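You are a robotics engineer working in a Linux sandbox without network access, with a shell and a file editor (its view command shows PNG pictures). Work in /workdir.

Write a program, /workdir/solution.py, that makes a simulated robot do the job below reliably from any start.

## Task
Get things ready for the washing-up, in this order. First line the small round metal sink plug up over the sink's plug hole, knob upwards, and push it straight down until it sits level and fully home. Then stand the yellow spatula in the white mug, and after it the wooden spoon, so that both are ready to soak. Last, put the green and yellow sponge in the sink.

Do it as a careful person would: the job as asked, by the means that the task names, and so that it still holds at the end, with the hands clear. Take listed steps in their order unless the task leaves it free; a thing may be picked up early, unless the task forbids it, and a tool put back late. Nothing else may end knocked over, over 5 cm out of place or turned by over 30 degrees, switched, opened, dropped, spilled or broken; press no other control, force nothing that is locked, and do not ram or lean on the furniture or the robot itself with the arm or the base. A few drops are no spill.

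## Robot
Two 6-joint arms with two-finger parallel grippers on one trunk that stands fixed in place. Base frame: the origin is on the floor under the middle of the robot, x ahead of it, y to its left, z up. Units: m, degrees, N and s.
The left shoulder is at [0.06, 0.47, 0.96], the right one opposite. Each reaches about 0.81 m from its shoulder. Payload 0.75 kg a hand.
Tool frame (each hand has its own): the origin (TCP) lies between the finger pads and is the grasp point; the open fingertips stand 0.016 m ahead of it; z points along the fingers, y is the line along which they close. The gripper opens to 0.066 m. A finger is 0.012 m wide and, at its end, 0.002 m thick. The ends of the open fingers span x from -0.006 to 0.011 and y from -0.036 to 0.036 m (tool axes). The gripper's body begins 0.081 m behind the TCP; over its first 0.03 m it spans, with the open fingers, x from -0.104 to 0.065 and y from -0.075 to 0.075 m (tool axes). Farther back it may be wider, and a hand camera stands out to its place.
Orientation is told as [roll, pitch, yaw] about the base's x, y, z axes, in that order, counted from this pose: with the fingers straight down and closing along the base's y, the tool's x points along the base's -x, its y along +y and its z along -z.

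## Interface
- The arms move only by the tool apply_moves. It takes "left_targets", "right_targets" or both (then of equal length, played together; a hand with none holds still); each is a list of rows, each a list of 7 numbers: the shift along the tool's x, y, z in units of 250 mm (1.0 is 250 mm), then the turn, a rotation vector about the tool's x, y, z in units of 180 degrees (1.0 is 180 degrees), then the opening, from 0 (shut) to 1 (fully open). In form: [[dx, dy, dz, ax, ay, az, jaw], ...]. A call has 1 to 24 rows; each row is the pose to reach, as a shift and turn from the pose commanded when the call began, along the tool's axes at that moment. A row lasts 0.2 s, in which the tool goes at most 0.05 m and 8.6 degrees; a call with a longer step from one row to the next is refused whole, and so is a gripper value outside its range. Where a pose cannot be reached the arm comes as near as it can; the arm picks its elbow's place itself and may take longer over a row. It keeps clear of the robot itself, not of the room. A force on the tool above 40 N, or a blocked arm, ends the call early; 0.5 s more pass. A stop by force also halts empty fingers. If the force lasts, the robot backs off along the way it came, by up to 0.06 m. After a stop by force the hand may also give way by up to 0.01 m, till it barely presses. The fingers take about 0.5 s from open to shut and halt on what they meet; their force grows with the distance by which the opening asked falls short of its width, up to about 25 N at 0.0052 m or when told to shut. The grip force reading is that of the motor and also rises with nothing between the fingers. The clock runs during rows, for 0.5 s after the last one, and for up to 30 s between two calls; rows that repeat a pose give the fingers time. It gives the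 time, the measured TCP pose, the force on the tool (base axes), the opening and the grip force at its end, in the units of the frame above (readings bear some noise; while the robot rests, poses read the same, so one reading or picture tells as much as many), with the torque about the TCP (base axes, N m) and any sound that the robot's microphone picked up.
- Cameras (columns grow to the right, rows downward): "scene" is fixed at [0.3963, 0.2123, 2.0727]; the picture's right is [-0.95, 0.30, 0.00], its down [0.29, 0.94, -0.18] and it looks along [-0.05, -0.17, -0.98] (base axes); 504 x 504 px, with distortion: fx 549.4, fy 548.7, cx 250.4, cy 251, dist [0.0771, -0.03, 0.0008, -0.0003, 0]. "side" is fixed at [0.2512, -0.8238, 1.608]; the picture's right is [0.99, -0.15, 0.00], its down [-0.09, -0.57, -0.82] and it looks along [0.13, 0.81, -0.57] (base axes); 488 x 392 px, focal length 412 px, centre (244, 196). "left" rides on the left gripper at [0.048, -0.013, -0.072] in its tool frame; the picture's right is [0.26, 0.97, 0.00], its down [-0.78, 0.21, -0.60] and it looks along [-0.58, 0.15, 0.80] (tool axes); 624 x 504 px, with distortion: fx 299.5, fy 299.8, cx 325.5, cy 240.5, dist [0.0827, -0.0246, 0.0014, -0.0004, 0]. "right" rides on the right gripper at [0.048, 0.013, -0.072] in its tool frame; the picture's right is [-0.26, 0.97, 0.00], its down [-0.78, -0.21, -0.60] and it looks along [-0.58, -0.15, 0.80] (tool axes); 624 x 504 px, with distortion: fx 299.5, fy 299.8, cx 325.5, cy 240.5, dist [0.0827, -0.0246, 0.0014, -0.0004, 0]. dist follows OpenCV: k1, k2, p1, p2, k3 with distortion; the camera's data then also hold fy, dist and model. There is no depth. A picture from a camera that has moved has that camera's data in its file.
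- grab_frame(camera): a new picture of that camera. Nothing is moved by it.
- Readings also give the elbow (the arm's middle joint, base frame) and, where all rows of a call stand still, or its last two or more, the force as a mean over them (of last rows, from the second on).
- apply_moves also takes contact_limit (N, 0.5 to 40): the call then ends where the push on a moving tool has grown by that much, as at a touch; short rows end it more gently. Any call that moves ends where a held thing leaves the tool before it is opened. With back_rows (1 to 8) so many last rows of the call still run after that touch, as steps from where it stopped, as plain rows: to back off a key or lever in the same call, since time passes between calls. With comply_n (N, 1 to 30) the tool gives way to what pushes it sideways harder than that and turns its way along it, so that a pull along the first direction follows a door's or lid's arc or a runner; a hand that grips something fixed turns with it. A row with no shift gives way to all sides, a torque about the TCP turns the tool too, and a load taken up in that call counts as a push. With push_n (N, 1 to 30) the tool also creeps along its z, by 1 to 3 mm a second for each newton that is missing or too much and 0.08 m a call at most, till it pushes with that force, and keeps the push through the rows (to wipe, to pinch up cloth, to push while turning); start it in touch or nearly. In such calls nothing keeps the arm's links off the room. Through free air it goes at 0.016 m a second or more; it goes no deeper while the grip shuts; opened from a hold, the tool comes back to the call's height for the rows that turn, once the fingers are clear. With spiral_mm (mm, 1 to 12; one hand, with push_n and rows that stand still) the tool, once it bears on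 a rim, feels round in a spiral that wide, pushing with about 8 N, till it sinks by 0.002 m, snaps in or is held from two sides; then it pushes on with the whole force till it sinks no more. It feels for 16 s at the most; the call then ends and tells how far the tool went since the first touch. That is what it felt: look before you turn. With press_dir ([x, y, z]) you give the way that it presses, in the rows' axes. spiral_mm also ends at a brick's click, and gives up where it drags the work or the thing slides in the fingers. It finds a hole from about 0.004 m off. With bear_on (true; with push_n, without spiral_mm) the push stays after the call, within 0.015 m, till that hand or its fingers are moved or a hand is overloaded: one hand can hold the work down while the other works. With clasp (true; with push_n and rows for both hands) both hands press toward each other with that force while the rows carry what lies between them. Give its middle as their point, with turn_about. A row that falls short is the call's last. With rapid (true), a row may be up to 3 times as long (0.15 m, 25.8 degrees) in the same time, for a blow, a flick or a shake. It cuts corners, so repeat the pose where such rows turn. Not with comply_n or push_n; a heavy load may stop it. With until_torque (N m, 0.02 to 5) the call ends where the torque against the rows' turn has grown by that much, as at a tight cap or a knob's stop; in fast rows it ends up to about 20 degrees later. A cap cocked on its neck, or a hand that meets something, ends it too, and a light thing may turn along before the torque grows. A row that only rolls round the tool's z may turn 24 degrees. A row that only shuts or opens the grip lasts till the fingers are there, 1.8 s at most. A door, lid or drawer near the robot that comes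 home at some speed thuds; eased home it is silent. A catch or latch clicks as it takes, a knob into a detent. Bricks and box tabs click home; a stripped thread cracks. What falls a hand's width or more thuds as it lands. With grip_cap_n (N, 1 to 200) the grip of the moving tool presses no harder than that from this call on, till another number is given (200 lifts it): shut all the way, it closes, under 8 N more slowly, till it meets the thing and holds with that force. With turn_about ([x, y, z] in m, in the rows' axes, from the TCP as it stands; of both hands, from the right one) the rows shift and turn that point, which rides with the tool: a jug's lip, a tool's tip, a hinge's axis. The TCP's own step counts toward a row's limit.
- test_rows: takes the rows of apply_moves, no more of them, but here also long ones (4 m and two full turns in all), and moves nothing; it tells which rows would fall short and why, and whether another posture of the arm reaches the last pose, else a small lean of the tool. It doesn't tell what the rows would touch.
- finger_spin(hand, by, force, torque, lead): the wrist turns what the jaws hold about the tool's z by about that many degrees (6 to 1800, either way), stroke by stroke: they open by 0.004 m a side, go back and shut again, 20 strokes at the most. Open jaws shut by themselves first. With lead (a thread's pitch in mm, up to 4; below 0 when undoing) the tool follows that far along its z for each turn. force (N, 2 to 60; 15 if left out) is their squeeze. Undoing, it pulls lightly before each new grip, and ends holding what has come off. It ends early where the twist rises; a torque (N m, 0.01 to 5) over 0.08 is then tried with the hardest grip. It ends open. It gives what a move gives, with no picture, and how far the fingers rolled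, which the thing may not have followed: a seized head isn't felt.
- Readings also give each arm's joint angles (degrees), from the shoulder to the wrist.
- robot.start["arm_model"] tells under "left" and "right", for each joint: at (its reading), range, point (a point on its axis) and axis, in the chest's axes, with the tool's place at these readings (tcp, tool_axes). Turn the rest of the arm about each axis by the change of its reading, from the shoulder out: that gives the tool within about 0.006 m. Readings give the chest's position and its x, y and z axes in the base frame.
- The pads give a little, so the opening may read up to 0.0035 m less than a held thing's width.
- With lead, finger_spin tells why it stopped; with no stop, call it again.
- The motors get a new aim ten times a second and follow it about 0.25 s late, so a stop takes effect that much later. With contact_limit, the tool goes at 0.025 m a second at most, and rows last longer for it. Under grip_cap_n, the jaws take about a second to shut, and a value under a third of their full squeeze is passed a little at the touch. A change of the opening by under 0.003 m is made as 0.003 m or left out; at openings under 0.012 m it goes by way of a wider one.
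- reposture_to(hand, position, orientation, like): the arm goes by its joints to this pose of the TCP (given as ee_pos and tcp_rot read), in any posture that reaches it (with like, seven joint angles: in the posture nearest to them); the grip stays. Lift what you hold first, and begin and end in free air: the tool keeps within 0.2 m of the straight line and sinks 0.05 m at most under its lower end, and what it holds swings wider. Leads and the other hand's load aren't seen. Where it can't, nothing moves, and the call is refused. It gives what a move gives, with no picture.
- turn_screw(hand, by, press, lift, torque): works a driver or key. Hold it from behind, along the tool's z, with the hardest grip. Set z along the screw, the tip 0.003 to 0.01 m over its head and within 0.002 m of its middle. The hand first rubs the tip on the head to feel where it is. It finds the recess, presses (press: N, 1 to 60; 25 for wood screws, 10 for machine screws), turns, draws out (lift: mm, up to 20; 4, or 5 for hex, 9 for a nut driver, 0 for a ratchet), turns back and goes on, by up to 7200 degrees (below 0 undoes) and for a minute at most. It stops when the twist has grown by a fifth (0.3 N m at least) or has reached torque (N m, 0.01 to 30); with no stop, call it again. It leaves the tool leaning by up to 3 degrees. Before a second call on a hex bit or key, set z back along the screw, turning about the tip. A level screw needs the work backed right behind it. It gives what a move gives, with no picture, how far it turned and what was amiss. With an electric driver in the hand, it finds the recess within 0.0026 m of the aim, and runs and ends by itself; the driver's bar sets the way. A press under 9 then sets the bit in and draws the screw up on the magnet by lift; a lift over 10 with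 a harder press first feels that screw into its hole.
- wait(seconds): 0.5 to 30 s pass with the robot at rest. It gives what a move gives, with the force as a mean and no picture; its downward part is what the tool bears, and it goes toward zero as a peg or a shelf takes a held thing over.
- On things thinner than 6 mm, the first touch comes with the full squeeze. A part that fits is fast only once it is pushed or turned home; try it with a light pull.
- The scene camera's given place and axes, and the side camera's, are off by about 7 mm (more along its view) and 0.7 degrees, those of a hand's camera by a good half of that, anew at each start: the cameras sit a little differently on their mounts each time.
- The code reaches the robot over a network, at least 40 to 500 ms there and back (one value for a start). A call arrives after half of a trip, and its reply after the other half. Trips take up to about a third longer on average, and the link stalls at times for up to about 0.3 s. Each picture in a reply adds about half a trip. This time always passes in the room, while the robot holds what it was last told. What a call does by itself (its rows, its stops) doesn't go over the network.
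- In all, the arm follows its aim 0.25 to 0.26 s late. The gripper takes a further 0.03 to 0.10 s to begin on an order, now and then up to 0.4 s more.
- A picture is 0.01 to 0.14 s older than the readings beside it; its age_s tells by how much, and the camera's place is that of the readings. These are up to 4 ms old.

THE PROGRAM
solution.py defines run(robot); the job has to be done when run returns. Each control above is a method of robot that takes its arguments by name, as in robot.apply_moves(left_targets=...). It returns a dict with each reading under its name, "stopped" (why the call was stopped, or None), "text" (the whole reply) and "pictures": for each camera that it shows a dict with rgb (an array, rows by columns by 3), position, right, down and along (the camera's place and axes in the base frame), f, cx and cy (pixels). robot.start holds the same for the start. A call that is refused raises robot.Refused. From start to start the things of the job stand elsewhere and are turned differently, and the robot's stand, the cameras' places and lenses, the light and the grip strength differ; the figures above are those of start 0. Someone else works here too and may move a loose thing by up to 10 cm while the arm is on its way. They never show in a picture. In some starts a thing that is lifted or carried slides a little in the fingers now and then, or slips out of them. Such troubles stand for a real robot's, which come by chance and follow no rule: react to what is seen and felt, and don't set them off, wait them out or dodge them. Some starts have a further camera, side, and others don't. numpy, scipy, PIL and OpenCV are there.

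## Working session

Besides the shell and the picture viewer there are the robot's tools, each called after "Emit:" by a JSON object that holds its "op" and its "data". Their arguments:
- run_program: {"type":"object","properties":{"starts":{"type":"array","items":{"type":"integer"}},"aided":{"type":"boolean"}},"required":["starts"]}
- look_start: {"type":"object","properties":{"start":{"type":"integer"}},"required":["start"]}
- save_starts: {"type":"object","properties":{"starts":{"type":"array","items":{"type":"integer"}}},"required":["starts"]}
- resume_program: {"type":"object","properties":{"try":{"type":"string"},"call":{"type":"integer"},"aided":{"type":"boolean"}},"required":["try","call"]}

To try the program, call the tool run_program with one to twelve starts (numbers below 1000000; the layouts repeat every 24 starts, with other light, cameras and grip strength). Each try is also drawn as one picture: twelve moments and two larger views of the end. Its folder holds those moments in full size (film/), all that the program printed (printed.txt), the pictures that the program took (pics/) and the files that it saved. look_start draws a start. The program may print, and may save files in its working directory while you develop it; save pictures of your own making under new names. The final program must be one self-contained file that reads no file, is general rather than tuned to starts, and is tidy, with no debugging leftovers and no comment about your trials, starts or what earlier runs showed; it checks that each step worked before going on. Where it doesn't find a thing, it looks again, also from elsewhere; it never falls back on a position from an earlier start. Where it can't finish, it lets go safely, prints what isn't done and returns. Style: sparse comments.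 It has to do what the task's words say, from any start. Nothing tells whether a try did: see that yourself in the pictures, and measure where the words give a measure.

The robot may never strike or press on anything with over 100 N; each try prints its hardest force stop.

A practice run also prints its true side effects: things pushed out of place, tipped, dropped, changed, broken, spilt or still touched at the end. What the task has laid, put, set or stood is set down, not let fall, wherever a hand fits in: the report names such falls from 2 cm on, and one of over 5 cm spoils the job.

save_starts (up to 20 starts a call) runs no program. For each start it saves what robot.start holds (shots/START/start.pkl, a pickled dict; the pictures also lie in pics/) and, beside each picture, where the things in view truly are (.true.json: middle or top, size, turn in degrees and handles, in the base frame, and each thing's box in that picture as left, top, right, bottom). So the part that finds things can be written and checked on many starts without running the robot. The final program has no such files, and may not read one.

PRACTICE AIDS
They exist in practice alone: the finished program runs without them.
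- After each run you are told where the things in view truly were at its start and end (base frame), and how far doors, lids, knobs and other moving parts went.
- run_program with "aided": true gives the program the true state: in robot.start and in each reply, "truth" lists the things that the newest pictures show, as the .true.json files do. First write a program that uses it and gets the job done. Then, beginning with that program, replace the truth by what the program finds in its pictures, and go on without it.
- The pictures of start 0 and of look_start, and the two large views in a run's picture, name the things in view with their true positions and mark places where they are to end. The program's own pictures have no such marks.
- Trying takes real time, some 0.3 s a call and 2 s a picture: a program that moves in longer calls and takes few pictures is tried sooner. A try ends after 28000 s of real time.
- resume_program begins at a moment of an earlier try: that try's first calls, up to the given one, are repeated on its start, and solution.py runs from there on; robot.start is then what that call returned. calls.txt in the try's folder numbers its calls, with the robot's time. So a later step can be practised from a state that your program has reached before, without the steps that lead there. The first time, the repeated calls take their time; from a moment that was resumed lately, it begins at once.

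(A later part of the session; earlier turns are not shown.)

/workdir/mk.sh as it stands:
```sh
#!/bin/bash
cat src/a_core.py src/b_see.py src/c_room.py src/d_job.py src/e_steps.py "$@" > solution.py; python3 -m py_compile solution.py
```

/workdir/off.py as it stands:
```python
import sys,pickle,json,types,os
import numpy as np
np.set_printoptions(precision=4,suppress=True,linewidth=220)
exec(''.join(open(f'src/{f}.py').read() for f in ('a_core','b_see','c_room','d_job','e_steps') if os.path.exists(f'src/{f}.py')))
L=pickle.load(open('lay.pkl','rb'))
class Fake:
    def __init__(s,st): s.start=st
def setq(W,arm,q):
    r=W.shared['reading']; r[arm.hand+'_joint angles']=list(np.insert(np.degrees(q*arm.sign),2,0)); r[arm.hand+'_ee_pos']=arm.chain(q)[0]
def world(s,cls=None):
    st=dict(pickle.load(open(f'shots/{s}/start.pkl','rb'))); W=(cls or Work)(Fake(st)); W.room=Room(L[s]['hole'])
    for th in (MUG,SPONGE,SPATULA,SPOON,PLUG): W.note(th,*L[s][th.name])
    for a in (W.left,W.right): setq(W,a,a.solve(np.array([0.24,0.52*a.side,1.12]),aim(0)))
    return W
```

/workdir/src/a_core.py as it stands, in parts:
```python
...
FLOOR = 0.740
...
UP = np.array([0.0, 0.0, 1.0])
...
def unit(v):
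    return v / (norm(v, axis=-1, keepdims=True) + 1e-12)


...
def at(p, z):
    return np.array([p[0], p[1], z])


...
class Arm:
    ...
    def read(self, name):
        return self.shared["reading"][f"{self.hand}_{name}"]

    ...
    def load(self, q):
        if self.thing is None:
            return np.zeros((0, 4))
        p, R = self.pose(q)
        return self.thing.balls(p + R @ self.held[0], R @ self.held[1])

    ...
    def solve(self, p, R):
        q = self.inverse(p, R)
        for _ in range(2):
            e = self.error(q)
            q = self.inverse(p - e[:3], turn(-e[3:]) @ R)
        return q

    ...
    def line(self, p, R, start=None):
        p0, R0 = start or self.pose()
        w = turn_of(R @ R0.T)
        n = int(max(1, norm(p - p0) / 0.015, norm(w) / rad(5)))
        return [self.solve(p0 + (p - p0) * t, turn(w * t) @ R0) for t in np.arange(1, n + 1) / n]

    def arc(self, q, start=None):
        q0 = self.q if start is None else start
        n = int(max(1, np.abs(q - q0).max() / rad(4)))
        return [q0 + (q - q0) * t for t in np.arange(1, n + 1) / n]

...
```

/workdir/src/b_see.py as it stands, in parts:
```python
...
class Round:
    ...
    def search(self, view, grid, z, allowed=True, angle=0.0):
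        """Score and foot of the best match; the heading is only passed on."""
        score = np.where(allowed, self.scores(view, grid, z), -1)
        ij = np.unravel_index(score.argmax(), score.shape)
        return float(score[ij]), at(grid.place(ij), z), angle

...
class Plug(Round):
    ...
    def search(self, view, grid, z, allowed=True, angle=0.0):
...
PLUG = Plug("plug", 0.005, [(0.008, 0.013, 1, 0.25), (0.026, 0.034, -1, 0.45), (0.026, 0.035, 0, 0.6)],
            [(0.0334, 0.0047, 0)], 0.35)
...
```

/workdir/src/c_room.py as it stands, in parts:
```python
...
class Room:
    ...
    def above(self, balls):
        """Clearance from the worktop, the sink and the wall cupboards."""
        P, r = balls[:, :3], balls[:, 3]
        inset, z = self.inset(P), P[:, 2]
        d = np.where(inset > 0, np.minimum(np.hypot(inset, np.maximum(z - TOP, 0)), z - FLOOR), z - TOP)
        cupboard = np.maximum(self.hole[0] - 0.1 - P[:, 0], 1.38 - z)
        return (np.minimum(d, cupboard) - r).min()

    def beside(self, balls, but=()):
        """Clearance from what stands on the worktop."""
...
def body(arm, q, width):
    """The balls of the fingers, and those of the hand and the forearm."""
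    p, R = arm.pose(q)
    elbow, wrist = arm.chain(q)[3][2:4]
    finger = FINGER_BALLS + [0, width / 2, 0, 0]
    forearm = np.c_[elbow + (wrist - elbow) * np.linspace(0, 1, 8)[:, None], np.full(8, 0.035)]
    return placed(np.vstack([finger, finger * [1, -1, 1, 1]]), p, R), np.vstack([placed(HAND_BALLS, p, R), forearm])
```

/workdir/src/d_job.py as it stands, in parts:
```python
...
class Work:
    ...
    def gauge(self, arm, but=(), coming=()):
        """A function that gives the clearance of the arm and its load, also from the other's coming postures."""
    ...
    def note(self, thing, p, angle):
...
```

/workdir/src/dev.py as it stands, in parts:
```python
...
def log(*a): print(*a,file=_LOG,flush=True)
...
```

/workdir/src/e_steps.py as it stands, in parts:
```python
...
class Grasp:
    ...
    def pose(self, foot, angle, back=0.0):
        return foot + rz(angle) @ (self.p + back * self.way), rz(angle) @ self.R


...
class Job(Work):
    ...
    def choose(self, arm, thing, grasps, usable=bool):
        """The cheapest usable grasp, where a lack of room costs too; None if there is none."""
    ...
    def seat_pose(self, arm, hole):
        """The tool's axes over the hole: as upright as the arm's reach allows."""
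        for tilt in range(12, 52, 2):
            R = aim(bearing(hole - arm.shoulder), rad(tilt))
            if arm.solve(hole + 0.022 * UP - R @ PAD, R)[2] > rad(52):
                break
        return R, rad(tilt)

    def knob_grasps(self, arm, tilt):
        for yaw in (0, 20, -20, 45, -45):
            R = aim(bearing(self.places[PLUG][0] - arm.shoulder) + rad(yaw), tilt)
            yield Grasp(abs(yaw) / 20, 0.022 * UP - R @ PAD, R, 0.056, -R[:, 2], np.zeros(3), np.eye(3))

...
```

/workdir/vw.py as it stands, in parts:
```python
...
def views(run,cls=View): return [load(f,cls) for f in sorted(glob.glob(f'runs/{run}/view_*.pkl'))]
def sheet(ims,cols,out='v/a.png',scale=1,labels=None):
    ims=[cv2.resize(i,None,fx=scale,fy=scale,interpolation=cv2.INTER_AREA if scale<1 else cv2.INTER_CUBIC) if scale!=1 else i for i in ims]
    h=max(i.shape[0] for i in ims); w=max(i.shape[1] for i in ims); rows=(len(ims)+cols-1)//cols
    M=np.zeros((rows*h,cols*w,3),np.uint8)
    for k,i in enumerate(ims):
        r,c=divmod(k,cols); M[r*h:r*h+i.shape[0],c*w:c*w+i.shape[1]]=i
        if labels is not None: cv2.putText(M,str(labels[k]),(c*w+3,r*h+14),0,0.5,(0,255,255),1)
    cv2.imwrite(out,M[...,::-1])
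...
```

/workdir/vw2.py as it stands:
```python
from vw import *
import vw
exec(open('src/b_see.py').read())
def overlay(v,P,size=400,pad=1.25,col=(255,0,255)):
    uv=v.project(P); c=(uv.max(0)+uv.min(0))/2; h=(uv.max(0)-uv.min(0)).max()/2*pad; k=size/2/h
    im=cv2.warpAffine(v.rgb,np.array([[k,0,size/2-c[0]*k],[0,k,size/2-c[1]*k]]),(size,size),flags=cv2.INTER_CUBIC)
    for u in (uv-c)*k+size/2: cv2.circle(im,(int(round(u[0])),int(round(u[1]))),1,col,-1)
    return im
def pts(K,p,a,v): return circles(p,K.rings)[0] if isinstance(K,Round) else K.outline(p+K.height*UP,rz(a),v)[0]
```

Emit:
{"op": "run_program", "data": {"starts": [22,18,16], "aided": true}}

```text
start 22: the program ran to its end; ended at 114 s after 91 calls; force stops 0; side effects: run sink drain1 plug is still touched; picture: runs/031_start22/film.png
truly, at the start (base frame, m): plug middle [0.262, -0.099, 0.923], turned 17.0 degrees; kitchen sink plug hole top [0.573, -0.211, 0.74], turned -90.0 degrees; spatula middle [0.423, 0.251, 0.913], turned 42.0 degrees; mug middle [0.417, 0.07, 0.957], turned 107.0 degrees; wooden spoon middle [0.258, 0.153, 0.918], turned -91.0 degrees; sponge middle [0.268, -0.259, 0.927]; sink bowl inside top [0.543, -0.211, 0.74], turned -90.0 degrees; kettle lid middle [0.621, 0.264, 1.125], turned to -0.0 degrees (shut 0.0, open 82.0); kettle switch middle [0.523, 0.212, 0.948], turned to 0.0 degrees (shut 0.0, open 14.0); kettle middle [0.62, 0.236, 1.024], turned -90.0 degrees
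truly, at the end (base frame, m): plug middle [0.57, -0.214, 0.753], turned -11.0 degrees; kitchen sink plug hole top [0.573, -0.211, 0.74], turned -90.0 degrees; spatula middle [0.423, 0.251, 0.913], turned 42.0 degrees; mug middle [0.417, 0.07, 0.957], turned 107.0 degrees; wooden spoon middle [0.258, 0.153, 0.918], turned -91.0 degrees; sponge middle [0.268, -0.259, 0.927]; sink bowl inside top [0.543, -0.211, 0.74], turned -90.0 degrees; tap lever middle [0.778, -0.27, 0.982], turned to 0.0 degrees (shut 0.0, open 40.0); tap spout middle [0.7, -0.211, 1.182], turned to 0.0 degrees (shut 0.0, open 60.0); second kitchen unit drawer middle [0.478, 0.207, 0.644], slid to 0.0 (shut 0.0, open 0.475)
truly, parts that move: kettle lid turns from 0 (shut) to 82 (open) degrees: -0 at the start, -0 to -0 on the way, -0 at the end; kettle switch turns from 0 (shut) to 14 (open) degrees: 0 at the start, 0 to 0 on the way, 0 at the end; tap spout turns from 0 (shut) to 60 (open) degrees: 0 at the start, 0 to 0 on the way, 0 at the end; top kitchen unit drawer slides from 0 (shut) to 475 (open) mm: 0 at the start, 0 to 0 on the way, 0 at the end; tap lever turns from 0 (shut) to 40 (open) degrees: 0 at the start, 0 to 0 on the way, 0 at the end; kitchen unit sink cupboard door turns from 0 (shut) to 94 (open) degrees: 0 at the start, 0 to 0 on the way, 0 at the end; second kitchen unit drawer slides from 0 (shut) to 475 (open) mm: 0 at the start, 0 to 0 on the way, 0 at the end
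ok

start 18: the program ran to its end; ended at 114 s after 91 calls; force stops 0; side effects: run sink drain1 plug is still touched; picture: runs/031_start18/film.png
truly, at the start (base frame, m): plug middle [0.312, -0.144, 0.923], turned -121.0 degrees; kitchen sink plug hole top [0.623, -0.211, 0.74], turned -90.0 degrees; spatula middle [0.4, 0.267, 0.913], turned -90.0 degrees; mug middle [0.501, 0.289, 0.957], turned -70.0 degrees; wooden spoon middle [0.33, 0.15, 0.918], turned -90.0 degrees; sponge middle [0.314, -0.279, 0.926]; sink bowl inside top [0.593, -0.211, 0.74], turned -90.0 degrees; kettle switch middle [0.573, 0.212, 0.948], turned to 0.0 degrees (shut 0.0, open 14.0); kettle lid middle [0.671, 0.264, 1.125], turned to -0.0 degrees (shut 0.0, open 82.0)
truly, at the end (base frame, m): plug middle [0.634, -0.21, 0.754], turned -143.0 degrees; kitchen sink plug hole top [0.623, -0.211, 0.74], turned -90.0 degrees; spatula middle [0.4, 0.267, 0.913], turned -90.0 degrees; mug middle [0.501, 0.289, 0.957], turned -70.0 degrees; wooden spoon middle [0.33, 0.15, 0.918], turned -90.0 degrees; sponge middle [0.314, -0.279, 0.926]; sink bowl inside top [0.593, -0.211, 0.74], turned -90.0 degrees; tap lever middle [0.828, -0.27, 0.982], turned to 0.0 degrees (shut 0.0, open 40.0); top kitchen unit drawer middle [0.528, 0.207, 0.79], slid to 0.0 (shut 0.0, open 0.475); tap spout middle [0.75, -0.211, 1.182], turned to 0.0 degrees (shut 0.0, open 60.0); kitchen unit sink cupboard door middle [0.327, -0.21, 0.443], turned to 0.0 degrees (shut 0.0, open 94.0); second kitchen unit drawer middle [0.528, 0.207, 0.644], slid to 0.0 (shut 0.0, open 0.475)
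truly, parts that move: kettle switch turns from 0 (shut) to 14 (open) degrees: 0 at the start, 0 to 0 on the way, 0 at the end; kettle lid turns from 0 (shut) to 82 (open) degrees: -0 at the start, -0 to -0 on the way, -0 at the end; top kitchen unit drawer slides from 0 (shut) to 475 (open) mm: 0 at the start, 0 to 0 on the way, 0 at the end; tap spout turns from 0 (shut) to 60 (open) degrees: 0 at the start, 0 to 0 on the way, 0 at the end; tap lever turns from 0 (shut) to 40 (open) degrees: 0 at the start, 0 to 0 on the way, 0 at the end; kitchen unit sink cupboard door turns from 0 (shut) to 94 (open) degrees: 0 at the start, 0 to 0 on the way, 0 at the end; second kitchen unit drawer slides from 0 (shut) to 475 (open) mm: 0 at the start, 0 to 0 on the way, 0 at the end
ok

start 16: the program ran to its end; ended at 121 s after 98 calls; force stops 0; side effects: none; picture: runs/031_start16/film.png
truly, at the start (base frame, m): plug middle [0.321, -0.029, 0.923], turned 117.0 degrees; kitchen sink plug hole top [0.623, -0.11, 0.74], turned -90.0 degrees; spatula middle [0.421, 0.286, 0.913], turned 87.0 degrees; mug middle [0.52, 0.254, 0.957], turned 82.0 degrees; wooden spoon middle [0.301, 0.234, 0.918], turned -89.0 degrees; sponge middle [0.326, -0.227, 0.926]; sink bowl inside top [0.593, -0.11, 0.74], turned -90.0 degrees; milk pan middle [0.414, -0.732, 1.007], turned 160.0 degrees; kettle switch middle [0.573, 0.313, 0.948], turned to 0.0 degrees (shut 0.0, open 14.0)
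truly, at the end (base frame, m): plug middle [0.64, -0.103, 0.753], turned 102.0 degrees; kitchen sink plug hole top [0.623, -0.11, 0.74], turned -90.0 degrees; spatula middle [0.421, 0.286, 0.913], turned 87.0 degrees; mug middle [0.52, 0.254, 0.957], turned 82.0 degrees; wooden spoon middle [0.301, 0.234, 0.918], turned -89.0 degrees; sponge middle [0.326, -0.227, 0.926]; sink bowl inside top [0.593, -0.11, 0.74], turned -90.0 degrees; washing-up liquid middle [0.8, -0.43, 1.022], turned -80.0 degrees; tap spout middle [0.75, -0.11, 1.182], turned to 0.0 degrees (shut 0.0, open 60.0); kettle switch middle [0.573, 0.313, 0.948], turned to 0.0 degrees (shut 0.0, open 14.0); top kitchen unit drawer middle [0.528, 0.307, 0.79], slid to 0.0 (shut 0.0, open 0.475); kitchen unit sink cupboard door middle [0.327, -0.109, 0.443], turned to 0.0 degrees (shut 0.0, open 94.0)
truly, parts that move: kettle switch turns from 0 (shut) to 14 (open) degrees: 0 at the start, 0 to 0 on the way, 0 at the end; top kitchen unit drawer slides from 0 (shut) to 475 (open) mm: 0 at the start, 0 to 0 on the way, 0 at the end; tap spout turns from 0 (shut) to 60 (open) degrees: 0 at the start, 0 to 0 on the way, 0 at the end; tap lever turns from 0 (shut) to 40 (open) degrees: 0 at the start, 0 to 0 on the way, 0 at the end; kitchen unit sink cupboard door turns from 0 (shut) to 94 (open) degrees: 0 at the start, 0 to 0 on the way, 0 at the end; second kitchen unit drawer slides from 0 (shut) to 475 (open) mm: 0 at the start, 0 to 0 on the way, 0 at the end
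ok
```

```bash
cd /workdir && ./mk.sh src/dev.py; cat runs/031_start*/out.txt
```

```text
reach 0.6558497957515164 tilt 29.999999999999996
A lead [-0.17, 1.14, 0.42, 0.11, -0.12, -0.15]
down     plug [0. 0. 0.] 0 tcp [0. 0. 0.] dq [0.0, 0.0, 0.0, 0.0, 0.0, 0.0] F [-0.3 -0.3  4.7]
half     plug [ 2.2 -0.2 -2. ] 0 tcp [ 2.6 -0.2 -2.3] dq [-0.03, -0.04, 1.17, -0.01, -2.77, 0.2] F [15.1 -0.1 13.2]
full     plug [ 4.5 -0.4 -2. ] 0 tcp [ 4.3 -0.9 -2.8] dq [-0.06, -0.45, 2.75, -0.21, -5.59, 0.5] F [ 6.4  0.3 20. ]
back     plug [ 0.9 -0.5 -1. ] 0 tcp [ 1.3 -0.8 -2.3] dq [-0.05, 0.38, -0.19, -0.11, -0.51, 0.5] F [-23.7   0.4   4.8]
over     plug [ 0.9 -0.5  1. ] 1 tcp [ 0.8 -1.   0.6] dq [-0.04, 0.51, -1.37, -0.21, 1.42, 0.2] F [-27.6  -0.7   3.7]
open     plug [ 0.9 -0.5 -2. ] 0 tcp [ 0.9 -0.2  1.1] dq [-0.05, 0.52, -1.53, 0.19, 1.66, 0.0] F [-0.7  0.9  0.2]
up       plug [ 0.9 -0.5 -2. ] 0 tcp [-4.4 -0.3 -1.5] dq [-0.07, 0.52, -1.57, 0.29, 3.42, 0.0] F [ 8.1  0.8 -6.7]
B lead [0.1, 1.14, 0.42, -0.23, -0.12, 0.15]
down     plug [0. 0. 0.] 0 tcp [0. 0. 0.] dq [0.0, 0.0, 0.0, 0.0, 0.0, 0.0] F [ 0.7 -1.1  6.7]
full     plug [ 1.4  0.3 -1. ] 0 tcp [ 1.3  0.  -0.6] dq [0.03, 0.18, -0.13, -0.19, -0.42, 0.0] F [-28.   -0.1  24.2]
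back     plug [ 2.2 -0.2 -1. ] 0 tcp [ 1.7  0.2 -0.4] dq [-0.01, 0.3, -0.42, 0.12, -0.22, -0.5] F [ 4.2 -0.3  2. ]
open     plug [ 2.2 -0.2 -1. ] 0 tcp [ 1.9  0.2 -0.1] dq [-0.01, 0.32, -0.51, 0.12, -0.12, -0.5] F [-11.3   0.4  -0.2]
up       plug [ 2.2 -0.2 -1. ] 0 tcp [-3.  -0.5 -0.8] dq [0.0, -0.13, 0.09, -0.18, 0.97, -0.4] F [ 7.8 -0.6 -8.8]
A lead [0.17, 1.14, -0.42, -0.23, 0.12, 0.15]
down     plug [0. 0. 0.] 0 tcp [0. 0. 0.] dq [0.0, 0.0, 0.0, 0.0, 0.0, 0.0] F [-30.1  -1.5   5.7]
half     plug [ 3.6  0.2 -1. ] 0 tcp [ 2.9  0.1 -0.7] dq [0.07, -0.17, 1.13, -0.4, -2.66, 0.5] F [15.9 -1.4 11.8]
full     plug [ 5.   0.5 -1. ] 0 tcp [ 4.7 -0.1 -1.4] dq [0.05, -0.61, 2.83, -0.51, -5.68, 0.6] F [12.  -1.3 18.3]
back     plug [ 2.2 -0.2  0. ] 1 tcp [ 2.2  0.5 -0.2] dq [0.13, 0.34, -0.49, -0.5, -0.28, 0.6] F [-28.8  -1.1   4.8]
over     plug [2.7 0.7 5. ] 2 tcp [2.9 0.9 4.6] dq [0.18, 0.47, -1.98, -0.5, 1.73, 0.6] F [-29.2  -2.    3. ]
open     plug [ 2.7  0.7 -1. ] 0 tcp [3.  1.  4.8] dq [0.19, 0.49, -2.07, -0.5, 1.83, 0.6] F [-5.3  0.9 -0.3]
up       plug [ 2.7  0.7 -1. ] 0 tcp [0.1 1.  3.5] dq [0.18, 0.47, -2.08, -0.4, 2.83, 0.6] F [16.9 -0.  -9.6]
B lead [-0.17, 1.14, 0.42, 0.23, -0.12, -0.15]
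down     plug [0. 0. 0.] 0 tcp [0. 0. 0.] dq [0.0, 0.0, 0.0, 0.0, 0.0, 0.0] F [ 8.3  0.5 10.2]
full     plug [1.4 0.3 0. ] 0 tcp [ 1.2 -0.3 -0.5] dq [0.03, 0.06, 0.16, -0.29, -0.73, 0.2] F [-2.4 -0.5 24.3]
back     plug [ 2.2 -0.2  0. ] 0 tcp [ 1.6 -0.1 -0.4] dq [0.05, 0.15, -0.04, -0.29, -0.62, 0.3] F [11.  -0.7  4.3]
open     plug [ 2.2 -0.2  0. ] 0 tcp [ 1.8 -0.  -0.2] dq [0.05, 0.17, -0.1, -0.29, -0.59, 0.3] F [-1.4  0.5  0.9]
up       plug [ 2.2 -0.2  0. ] 0 tcp [-4.4 -0.2 -4.9] dq [0.06, 0.07, 0.48, -0.39, 0.59, 0.4] F [19.3 -0.5 -9.3]
reach 0.6166125203310718 tilt 14.0
A lead [0.05, 1.14, -0.42, -0.23, -0.12, 0.15]
down     plug [0. 0. 0.] 0 tcp [0. 0. 0.] dq [0.0, 0.0, 0.0, 0.0, 0.0, 0.0] F [-24.1  -0.5   5.1]
half     plug [ 2.7  1.  -3. ] 0 tcp [ 3.4 -0.2 -3.1] dq [0.0, 0.14, 0.63, 0.0, -2.14, -0.1] F [14.  -0.9 10.9]
full     plug [ 4.9  1.  -3. ] 0 tcp [ 5.3  0.1 -3.9] dq [0.04, -0.28, 1.94, 0.01, -4.33, -0.2] F [ 8.5  0.2 20.1]
back     plug [ 0.4  0.9 -1. ] 1 tcp [ 1.6  0.3 -1.2] dq [0.03, 0.17, -0.02, 0.01, -0.61, 0.1] F [-24.8   0.7   2.5]
over     plug [0.4 0.9 4. ] 1 tcp [1.8 0.1 3. ] dq [0.0, 0.17, -0.95, 0.0, 0.76, 0.2] F [-21.5  -0.7   0.5]
open     plug [ 1.3  0.5 -3. ] 0 tcp [2.8 0.2 5.3] dq [0.01, 0.16, -1.36, 0.0, 1.07, 0.2] F [-22.8   0.9   0.9]
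up       plug [ 1.3  0.5 -3. ] 0 tcp [ 4.4 -0.2 12.6] dq [-0.0, 0.07, -2.68, -0.1, 2.64, 0.3] F [30.5 -1.1 -5.8]
B lead [-0.17, 1.14, 0.42, 0.23, -0.12, -0.15]
down     plug [0. 0. 0.] 1 tcp [0. 0. 0.] dq [0.0, 0.0, 0.0, 0.0, 0.0, 0.0] F [5.6 0.3 4.7]
full     plug [-2.2 -0.1 -6. ] 0 tcp [-1.5 -0.2 -6.1] dq [-0.02, 0.71, -0.31, -0.0, 0.23, 0.0] F [-13.6   0.6  18.7]
back     plug [-2.2 -0.1 -5. ] 0 tcp [-1.9 -0.2 -5. ] dq [0.0, 0.64, -0.43, -0.1, 0.59, 0.1] F [-11.2   0.4  -1.1]
open     plug [-2.2 -0.1 -6. ] 0 tcp [-1.7 -0.3 -4.6] dq [-0.01, 0.63, -0.48, -0.1, 0.65, 0.1] F [-11.5   0.6  -1.6]
up       plug [-2.2 -0.1 -6. ] 0 tcp [-1.3 -0.3  6.5] dq [-0.03, -0.18, -1.15, -0.08, 2.29, 0.1] F [-2.4 -0.4 -7.5]
A lead [0.17, 1.14, 0.42, -0.23, -0.12, 0.15]
down     plug [0. 0. 0.] 0 tcp [0. 0. 0.] dq [0.0, 0.0, 0.0, 0.0, 0.0, 0.0] F [ 0.3 -0.6  4.4]
half     plug [ 0.  0. -4.] 0 tcp [ 0.2  0.  -4.2] dq [0.04, -0.01, 1.0, -0.11, -1.6, 0.0] F [11.6 -1.1 14. ]
full     plug [ 1.3  0.5 -4. ] 0 tcp [ 2.  -0.  -5.9] dq [0.06, -0.43, 2.51, -0.11, -4.08, 0.0] F [ 6.5 -0.7 20.7]
back     plug [-3.1  0.3 -2. ] 1 tcp [-1.8  0.3 -3.5] dq [0.06, 0.19, 0.26, -0.11, -0.04, 0.1] F [-26.3  -0.1   2.8]
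over     plug [-4.1  0.8  0. ] 1 tcp [-2.7  0.4 -1.2] dq [0.05, 0.22, -0.4, -0.11, 1.2, 0.1] F [-21.2  -0.3  -0.5]
open     plug [-4.5 -0.1 -4. ] 0 tcp [-2.1 -1.  -0.2] dq [0.06, 0.18, -0.5, -0.61, 1.21, 0.3] F [-19.4  -0.1   0.6]
up       plug [-4.5 -0.1 -4. ] 0 tcp [-1.2 -0.5  7.7] dq [0.04, 0.08, -1.97, -0.42, 3.24, 0.3] F [-4.6 -0.1 -6.5]
B lead [-0.13, 1.14, 0.42, 0.23, -0.12, 0.04]
down     plug [0. 0. 0.] 1 tcp [0. 0. 0.] dq [0.0, 0.0, 0.0, 0.0, 0.0, 0.0] F [5.5 0.4 3.7]
full     plug [-0.9  0.4 -5. ] 0 tcp [-0.4  0.3 -5.7] dq [0.05, 0.88, -0.73, -0.09, 0.39, 0.1] F [-14.3   0.4  19.9]
back     plug [ 0.4  0.9 -4. ] 0 tcp [-0.1  0.6 -4.1] dq [0.12, 0.87, -1.04, -0.29, 0.78, 0.3] F [-18.1  -0.9  -0.9]
open     plug [ 0.4  0.9 -5. ] 0 tcp [ 0.4  0.6 -3.6] dq [0.12, 0.87, -1.13, -0.29, 0.78, 0.3] F [-3.8  0.1 -1.2]
up       plug [ 0.4  0.9 -5. ] 0 tcp [1.5 1.2 7.8] dq [0.14, -0.03, -1.6, -0.19, 2.01, 0.0] F [18.7 -0.5 -6.5]
reach 0.592116500687134 tilt 12.000000000000002
A lead [-0.17, 1.11, 0.42, -0.23, -0.12, -0.15]
down     plug [0. 0. 0.] 0 tcp [0. 0. 0.] dq [0.0, 0.0, 0.0, 0.0, 0.0, 0.0] F [-1.6  1.8  8.2]
half     plug [ 0.9 -0.4  0. ] 0 tcp [ 2.3 -0.5 -2.9] dq [-0.05, -0.04, 0.92, -0.01, -2.21, 0.4] F [12.8  1.1 16.1]
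full     plug [ 0.9 -0.4  0. ] 0 tcp [ 3.9 -0.8 -6.7] dq [-0.05, -0.04, 1.98, -0.11, -4.54, 0.4] F [11.1  1.2 19.5]
back     plug [-4.9 -1.   1. ] 0 tcp [-2.6 -1.  -6.2] dq [-0.04, 0.29, 0.73, -0.21, -0.78, 0.2] F [-23.7   0.4   2.6]
over     plug [-4.9 -1.   4. ] 1 tcp [-2.4 -0.9 -2.8] dq [-0.03, 0.35, -0.24, -0.21, 0.76, 0.2] F [-22.1  -0.    0.9]
open     plug [-5.3 -1.9  0. ] 0 tcp [-2.6 -1.  -2.6] dq [-0.01, 0.36, -0.32, -0.3, 0.97, 0.2] F [-10.7  -0.1  -0.3]
up       plug [-5.3 -1.9  0. ] 0 tcp [-2.9 -1.5  2.4] dq [-0.09, 0.14, -1.04, -0.22, 2.46, 0.1] F [-6.5  0.  -8. ]
B lead [0.14, 1.11, 0.42, 0.23, -0.12, -0.15]
down     plug [0. 0. 0.] 0 tcp [0. 0. 0.] dq [0.0, 0.0, 0.0, 0.0, 0.0, 0.0] F [4.4 0.6 4.5]
full     plug [ 0.  0. -2.] 0 tcp [ 0.5  0.3 -1.7] dq [0.03, 0.23, -0.09, 0.01, -0.21, 0.1] F [-19.5  -0.2  21.7]
back     plug [ 0.  0. -1.] 0 tcp [ 0.7  0.4 -1.4] dq [0.06, 0.33, -0.37, -0.08, 0.11, 0.2] F [-2.1  1.1 -0.8]
open     plug [ 0.  0. -2.] 0 tcp [ 0.9  0.2 -1.2] dq [0.07, 0.32, -0.39, -0.18, 0.1, 0.2] F [-1.6 -0.1 -1.4]
up       plug [ 0.  0. -2.] 0 tcp [ 0.8  0.3 10.1] dq [0.05, -0.79, -0.59, -0.09, 1.51, 0.2] F [ 3.9  0.1 -6.9]
A lead [0.05, 1.11, 0.42, 0.23, -0.12, -0.15]
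down     plug [0. 0. 0.] 0 tcp [0. 0. 0.] dq [0.0, 0.0, 0.0, 0.0, 0.0, 0.0] F [-21.1  -0.5   4.1]
half     plug [ 0.9 -0.4 -1. ] 0 tcp [ 1.7 -0.2 -1.5] dq [-0.0, 0.04, 0.38, -0.07, -1.19, 0.2] F [ 5.7 -1.  15.7]
full     plug [ 2.2  0.  -1. ] 0 tcp [ 3.7 -0.2 -4.5] dq [-0.01, -0.06, 1.48, -0.08, -3.6, -0.1] F [ 9.3  0.2 21.2]
back     plug [-3.6 -0.5  0. ] 1 tcp [-1.8 -0.  -3.7] dq [0.0, 0.27, 0.2, -0.0, -0.09, -0.3] F [-24.2  -1.4   2.8]
over     plug [-3.6 -0.5  3. ] 1 tcp [-1.5  0.1 -0.4] dq [0.02, 0.29, -0.65, 0.0, 1.27, -0.3] F [-20.4  -1.2   1.4]
open     plug [-3.6 -0.5 -1. ] 0 tcp [-1.9  0.  -0.3] dq [0.03, 0.31, -0.72, -0.09, 1.48, -0.3] F [-11.    0.   -0.7]
up       plug [-3.6 -0.5 -1. ] 0 tcp [-1.1  0.4  7. ] dq [0.04, -0.01, -1.7, 0.01, 3.21, -0.3] F [ 6.9  0.6 -7.3]
B lead [-0.17, 1.11, 0.42, 0.23, -0.12, 0.15]
down     plug [0. 0. 0.] 0 tcp [0. 0. 0.] dq [0.0, 0.0, 0.0, 0.0, 0.0, 0.0] F [1.3 0.  6.1]
full     plug [ 0.9 -0.4  0. ] 0 tcp [ 0.4 -0.2 -0.4] dq [-0.02, 0.08, -0.07, -0.0, -0.07, -0.1] F [-22.6   0.1  22.5]
back     plug [ 0.9 -0.4  0. ] 0 tcp [ 0.5  0.1 -0.1] dq [0.02, 0.1, -0.16, -0.02, 0.03, -0.1] F [5.9 0.2 1.4]
open     plug [ 0.9 -0.4  0. ] 0 tcp [ 0.4  0.4 -0.1] dq [0.02, 0.09, -0.15, 0.08, 0.04, -0.1] F [9.9 0.7 1.1]
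up       plug [ 0.9 -0.4  0. ] 0 tcp [ 1.5  0.1 10.5] dq [0.06, -0.95, -0.3, -0.21, 0.98, 0.0] F [ 7.8 -0.3 -7.8]
```

```bash
cd /workdir && cat > x14.py <<'E'
from off import *
W=world(0,Job); arm=W.right; arm.fixes=[1]; arm.error=lambda q:np.zeros(6)
W.shared['reading']['right_width']=0.056
W.note(PLUG,np.array([0.603,-0.187,FLOOR]),0)
R,tilt=W.seat_pose(arm,W.room.hole)
g=W.choose(arm,PLUG,W.knob_grasps(arm,tilt)); p,R=g.pose(*W.places[PLUG],0.14)
print(p,np.degrees(arm.solve(p,R)))
cl=W.gauge(arm); q0=arm.q; p0,R0=arm.pose()
print('ends',cl(q0),cl(arm.solve(p,R)))
for rise,fall,draw in sorted(product((0, 0.06, 0.13, 0.21), (0, 0.06, 0.13, 0.21), (0, 0.6)), key=sum):
    a, b = (P + h * (UP - draw * unit(at(P - arm.shoulder, 0))) for P, h in ((p0, rise), (p, fall)))
    path = [q0] + (arm.line(a, R0, (p0, R0)) if rise else [])
    path += arm.arc(arm.solve(b, R), path[-1]) + (arm.line(p, R, (b, R)) if fall else [])
    c=[cl(q) for q in path]; k=np.argmin(c); balls=np.vstack(body(arm,path[k],0.056))
    print(rise,fall,draw,'spare %.2f'%min(map(arm.spare,path)),'min %.3f at %d/%d'%(c[k],k,len(path)),arm.pose(path[k])[0],'above %.3f beside %.3f'%(W.room.above(balls),W.room.beside(balls)))
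E
python3 x14.py
```

```text
[ 0.5689 -0.2048  0.906 ] [27.5149 36.4524 66.5393 -0.     61.0083  0.    ]
ends 0.15200000000000005 0.02882083759436136
0 0 0 spare 0.30 min -0.009 at 14/17 [ 0.5582 -0.2673  0.9525] above 0.080 beside -0.009
0 0.06 0 spare 0.30 min -0.034 at 15/21 [ 0.5635 -0.2369  0.9857] above 0.124 beside -0.034
0.06 0 0 spare 0.11 min -0.015 at 17/20 [ 0.56   -0.2701  0.9613] above 0.083 beside -0.015
0.06 0.06 0 spare 0.11 min -0.034 at 18/24 [ 0.5641 -0.2386  0.9899] above 0.125 beside -0.034
0 0.13 0 spare 0.13 min -0.034 at 15/25 [ 0.5632 -0.2371  1.0517] above 0.097 beside -0.034
0.13 0 0 spare -0.14 min -0.023 at 22/25 [ 0.5655 -0.2643  0.9638] above 0.089 beside -0.023
0.06 0.13 0 spare 0.11 min -0.032 at 18/28 [ 0.5629 -0.2391  1.0555] above 0.093 beside -0.032
0.13 0.06 0 spare -0.14 min -0.034 at 21/27 [ 0.5655 -0.2401  0.9949] above 0.127 beside -0.034
0 0.21 0 spare -0.41 min -0.029 at 26/37 [ 0.5689 -0.2048  1.0675] above 0.082 beside -0.029
0.21 0 0 spare -0.57 min -0.035 at 33/37 [ 0.5755 -0.2626  0.9745] above 0.097 beside -0.035
0.13 0.13 0 spare -0.14 min -0.032 at 21/31 [ 0.5631 -0.2412  1.06  ] above 0.088 beside -0.032
0.06 0.21 0 spare -0.41 min -0.029 at 27/38 [ 0.5689 -0.2048  1.0675] above 0.082 beside -0.029
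0.21 0.06 0 spare -0.57 min -0.043 at 32/38 [ 0.5703 -0.228   0.9894] above 0.133 beside -0.043
0.13 0.21 0 spare -0.41 min -0.029 at 27/38 [ 0.5689 -0.2048  1.0675] above 0.082 beside -0.029
0.21 0.13 0 spare -0.57 min -0.037 at 28/38 [ 0.5663 -0.2356  1.0605] above 0.088 beside -0.037
0.21 0.21 0 spare -0.57 min -0.029 at 27/38 [ 0.5689 -0.2048  1.0675] above 0.082 beside -0.029
0 0 0.6 spare 0.30 min -0.009 at 14/17 [ 0.5582 -0.2673  0.9525] above 0.080 beside -0.009
0 0.06 0.6 spare 0.30 min -0.007 at 15/19 [ 0.5449 -0.2172  0.951 ] above 0.103 beside -0.007
0.06 0 0.6 spare 0.07 min -0.016 at 19/22 [ 0.5593 -0.2636  0.9589] above 0.087 beside -0.016
0.06 0.06 0.6 spare 0.07 min -0.007 at 19/23 [ 0.5449 -0.2172  0.951 ] above 0.103 beside -0.007
0 0.13 0.6 spare 0.30 min -0.008 at 17/22 [ 0.5412 -0.2192  0.958 ] above 0.106 beside -0.008
0.13 0 0.6 spare -0.21 min -0.022 at 26/29 [ 0.5617 -0.2597  0.9648] above 0.093 beside -0.022
0.06 0.13 0.6 spare 0.07 min -0.008 at 22/27 [ 0.5412 -0.2192  0.958 ] above 0.106 beside -0.008
0.13 0.06 0.6 spare -0.21 min -0.007 at 27/31 [ 0.5449 -0.2172  0.951 ] above 0.103 beside -0.007
0 0.21 0.6 spare 0.30 min -0.008 at 22/27 [ 0.5409 -0.2193  0.9585] above 0.106 beside -0.008
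0.21 0 0.6 spare -0.59 min -0.024 at 36/40 [ 0.5645 -0.2671  0.9857] above 0.101 beside -0.024
0.13 0.13 0.6 spare -0.21 min -0.008 at 30/35 [ 0.5412 -0.2192  0.958 ] above 0.106 beside -0.008
0.06 0.21 0.6 spare 0.07 min -0.008 at 26/31 [ 0.5409 -0.2193  0.9585] above 0.106 beside -0.008
0.21 0.06 0.6 spare -0.59 min -0.007 at 39/43 [ 0.5449 -0.2172  0.951 ] above 0.103 beside -0.007
0.13 0.21 0.6 spare -0.21 min -0.008 at 33/38 [ 0.5409 -0.2193  0.9585] above 0.106 beside -0.008
0.21 0.13 0.6 spare -0.59 min -0.008 at 42/47 [ 0.5412 -0.2192  0.958 ] above 0.106 beside -0.008
0.21 0.21 0.6 spare -0.59 min -0.008 at 45/50 [ 0.5409 -0.2193  0.9585] above 0.106 beside -0.008
```

```bash
cd /workdir && grep -E "refine plug hole|refine plug |search plug " runs/030_start17/log.txt | cut -c1-150; python3 - <<'E'
from off import *
import json
for t in json.load(open('shots/17/pics/000_scene.true.json'))['things']:
    if 'sink' in t['name']: print(t)
from vw2 import views,sheet
V=views('030_start17'); v=V[11]
W=world(17,Job); arm=W.right; arm.fixes=[1]; arm.error=lambda q:np.zeros(6)
import re
hole=np.array([float(x) for x in re.search(r'refine plug hole \[([^\]]*)\]',open('runs/030_start17/log.txt').read()).group(1).split()])
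W.room=Room(hole)
R=v.tool_R
for p in ([0.552,-0.1465,0.7924],[0.5395,-0.1436,0.8325],[0.549,-0.139,0.793]):
    q=arm.solve(np.array(p),R); f,rest=body(arm,q,0.056); print(p,W.room.above(rest),W.room.above(f), rest[np.argmin([W.room.above(b[None]) for b in rest])])
sheet([V[10].rgb,V[11].rgb,V[12].rgb,V[9].rgb],2,scale=0.8)
E
```

```text
   search plug hole 0.85 [ 0.566 -0.232  0.74 ] 0
   refine plug hole [ 0.566  -0.2316  0.74  ] 0 fits 1.00 seen 1.00
   search plug 0.75 [ 0.2623 -0.1537  0.91  ] 0
   search plug 0.20 [ 0.4122 -0.3142  0.74  ] 0
   refine plug [ 0.2572 -0.16    0.91  ] 0 fits 0.54 seen 1.00
   search plug 0.76 [ 0.265  -0.1549  0.91  ] 0
   refine plug [ 0.2678 -0.1533  0.91  ] 0 fits 0.53 seen 1.00
   search plug 0.53 [ 0.2618 -0.1545  0.91  ] 0
   refine plug [ 0.2622 -0.1546  0.9097] 0 fits 0.90 seen 1.00
   search plug 0.57 [ 0.2623 -0.1545  0.9097] 0
   refine plug [ 0.2625 -0.1546  0.9097] 0 fits 0.93 seen 1.00
   search plug 0.22 [ 0.3421 -0.0677  0.91  ] 0
   search plug 0.26 [ 0.3428 -0.0663  0.91  ] 0
   search plug 0.26 [ 0.3423 -0.0666  0.91  ] 0
   search plug 0.49 [ 0.5497 -0.1365  0.74  ] 0
   refine plug [ 0.5494 -0.1382  0.74  ] 0 fits 0.97 seen 1.00
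   search plug 0.46 [ 0.5522 -0.1382  0.74  ] 0
   refine plug [ 0.5507 -0.1391  0.7429] 0 fits 0.81 seen 1.00
   search plug 0.48 [ 0.5522 -0.1391  0.7429] 0
   refine plug [ 0.552  -0.1385  0.742 ] 0 fits 0.75 seen 1.00
   search plug 0.32 [ 0.5496 -0.1367  0.74  ] 0
{'name': 'kitchen sink plug hole', 'top': [0.573, -0.261, 0.74], 'size': [0.024, 0.024], 'yaw': -90.0}
{'name': 'sink bowl inside', 'top': [0.543, -0.261, 0.74], 'size': [0.306, 0.346], 'yaw': -90.0}
[0.552, -0.1465, 0.7924] 0.007481583321180502 0.021506101519529183 [ 0.5361 -0.0911  0.8822  0.02  ]
[0.5395, -0.1436, 0.8325] 0.007506315167058311 0.018606101519529142 [ 0.5236 -0.0882  0.9223  0.02  ]
[0.549, -0.139, 0.793] -1.841667881942108e-05 0.01400610151952923 [ 0.5331 -0.0836  0.8828  0.02  ]
```

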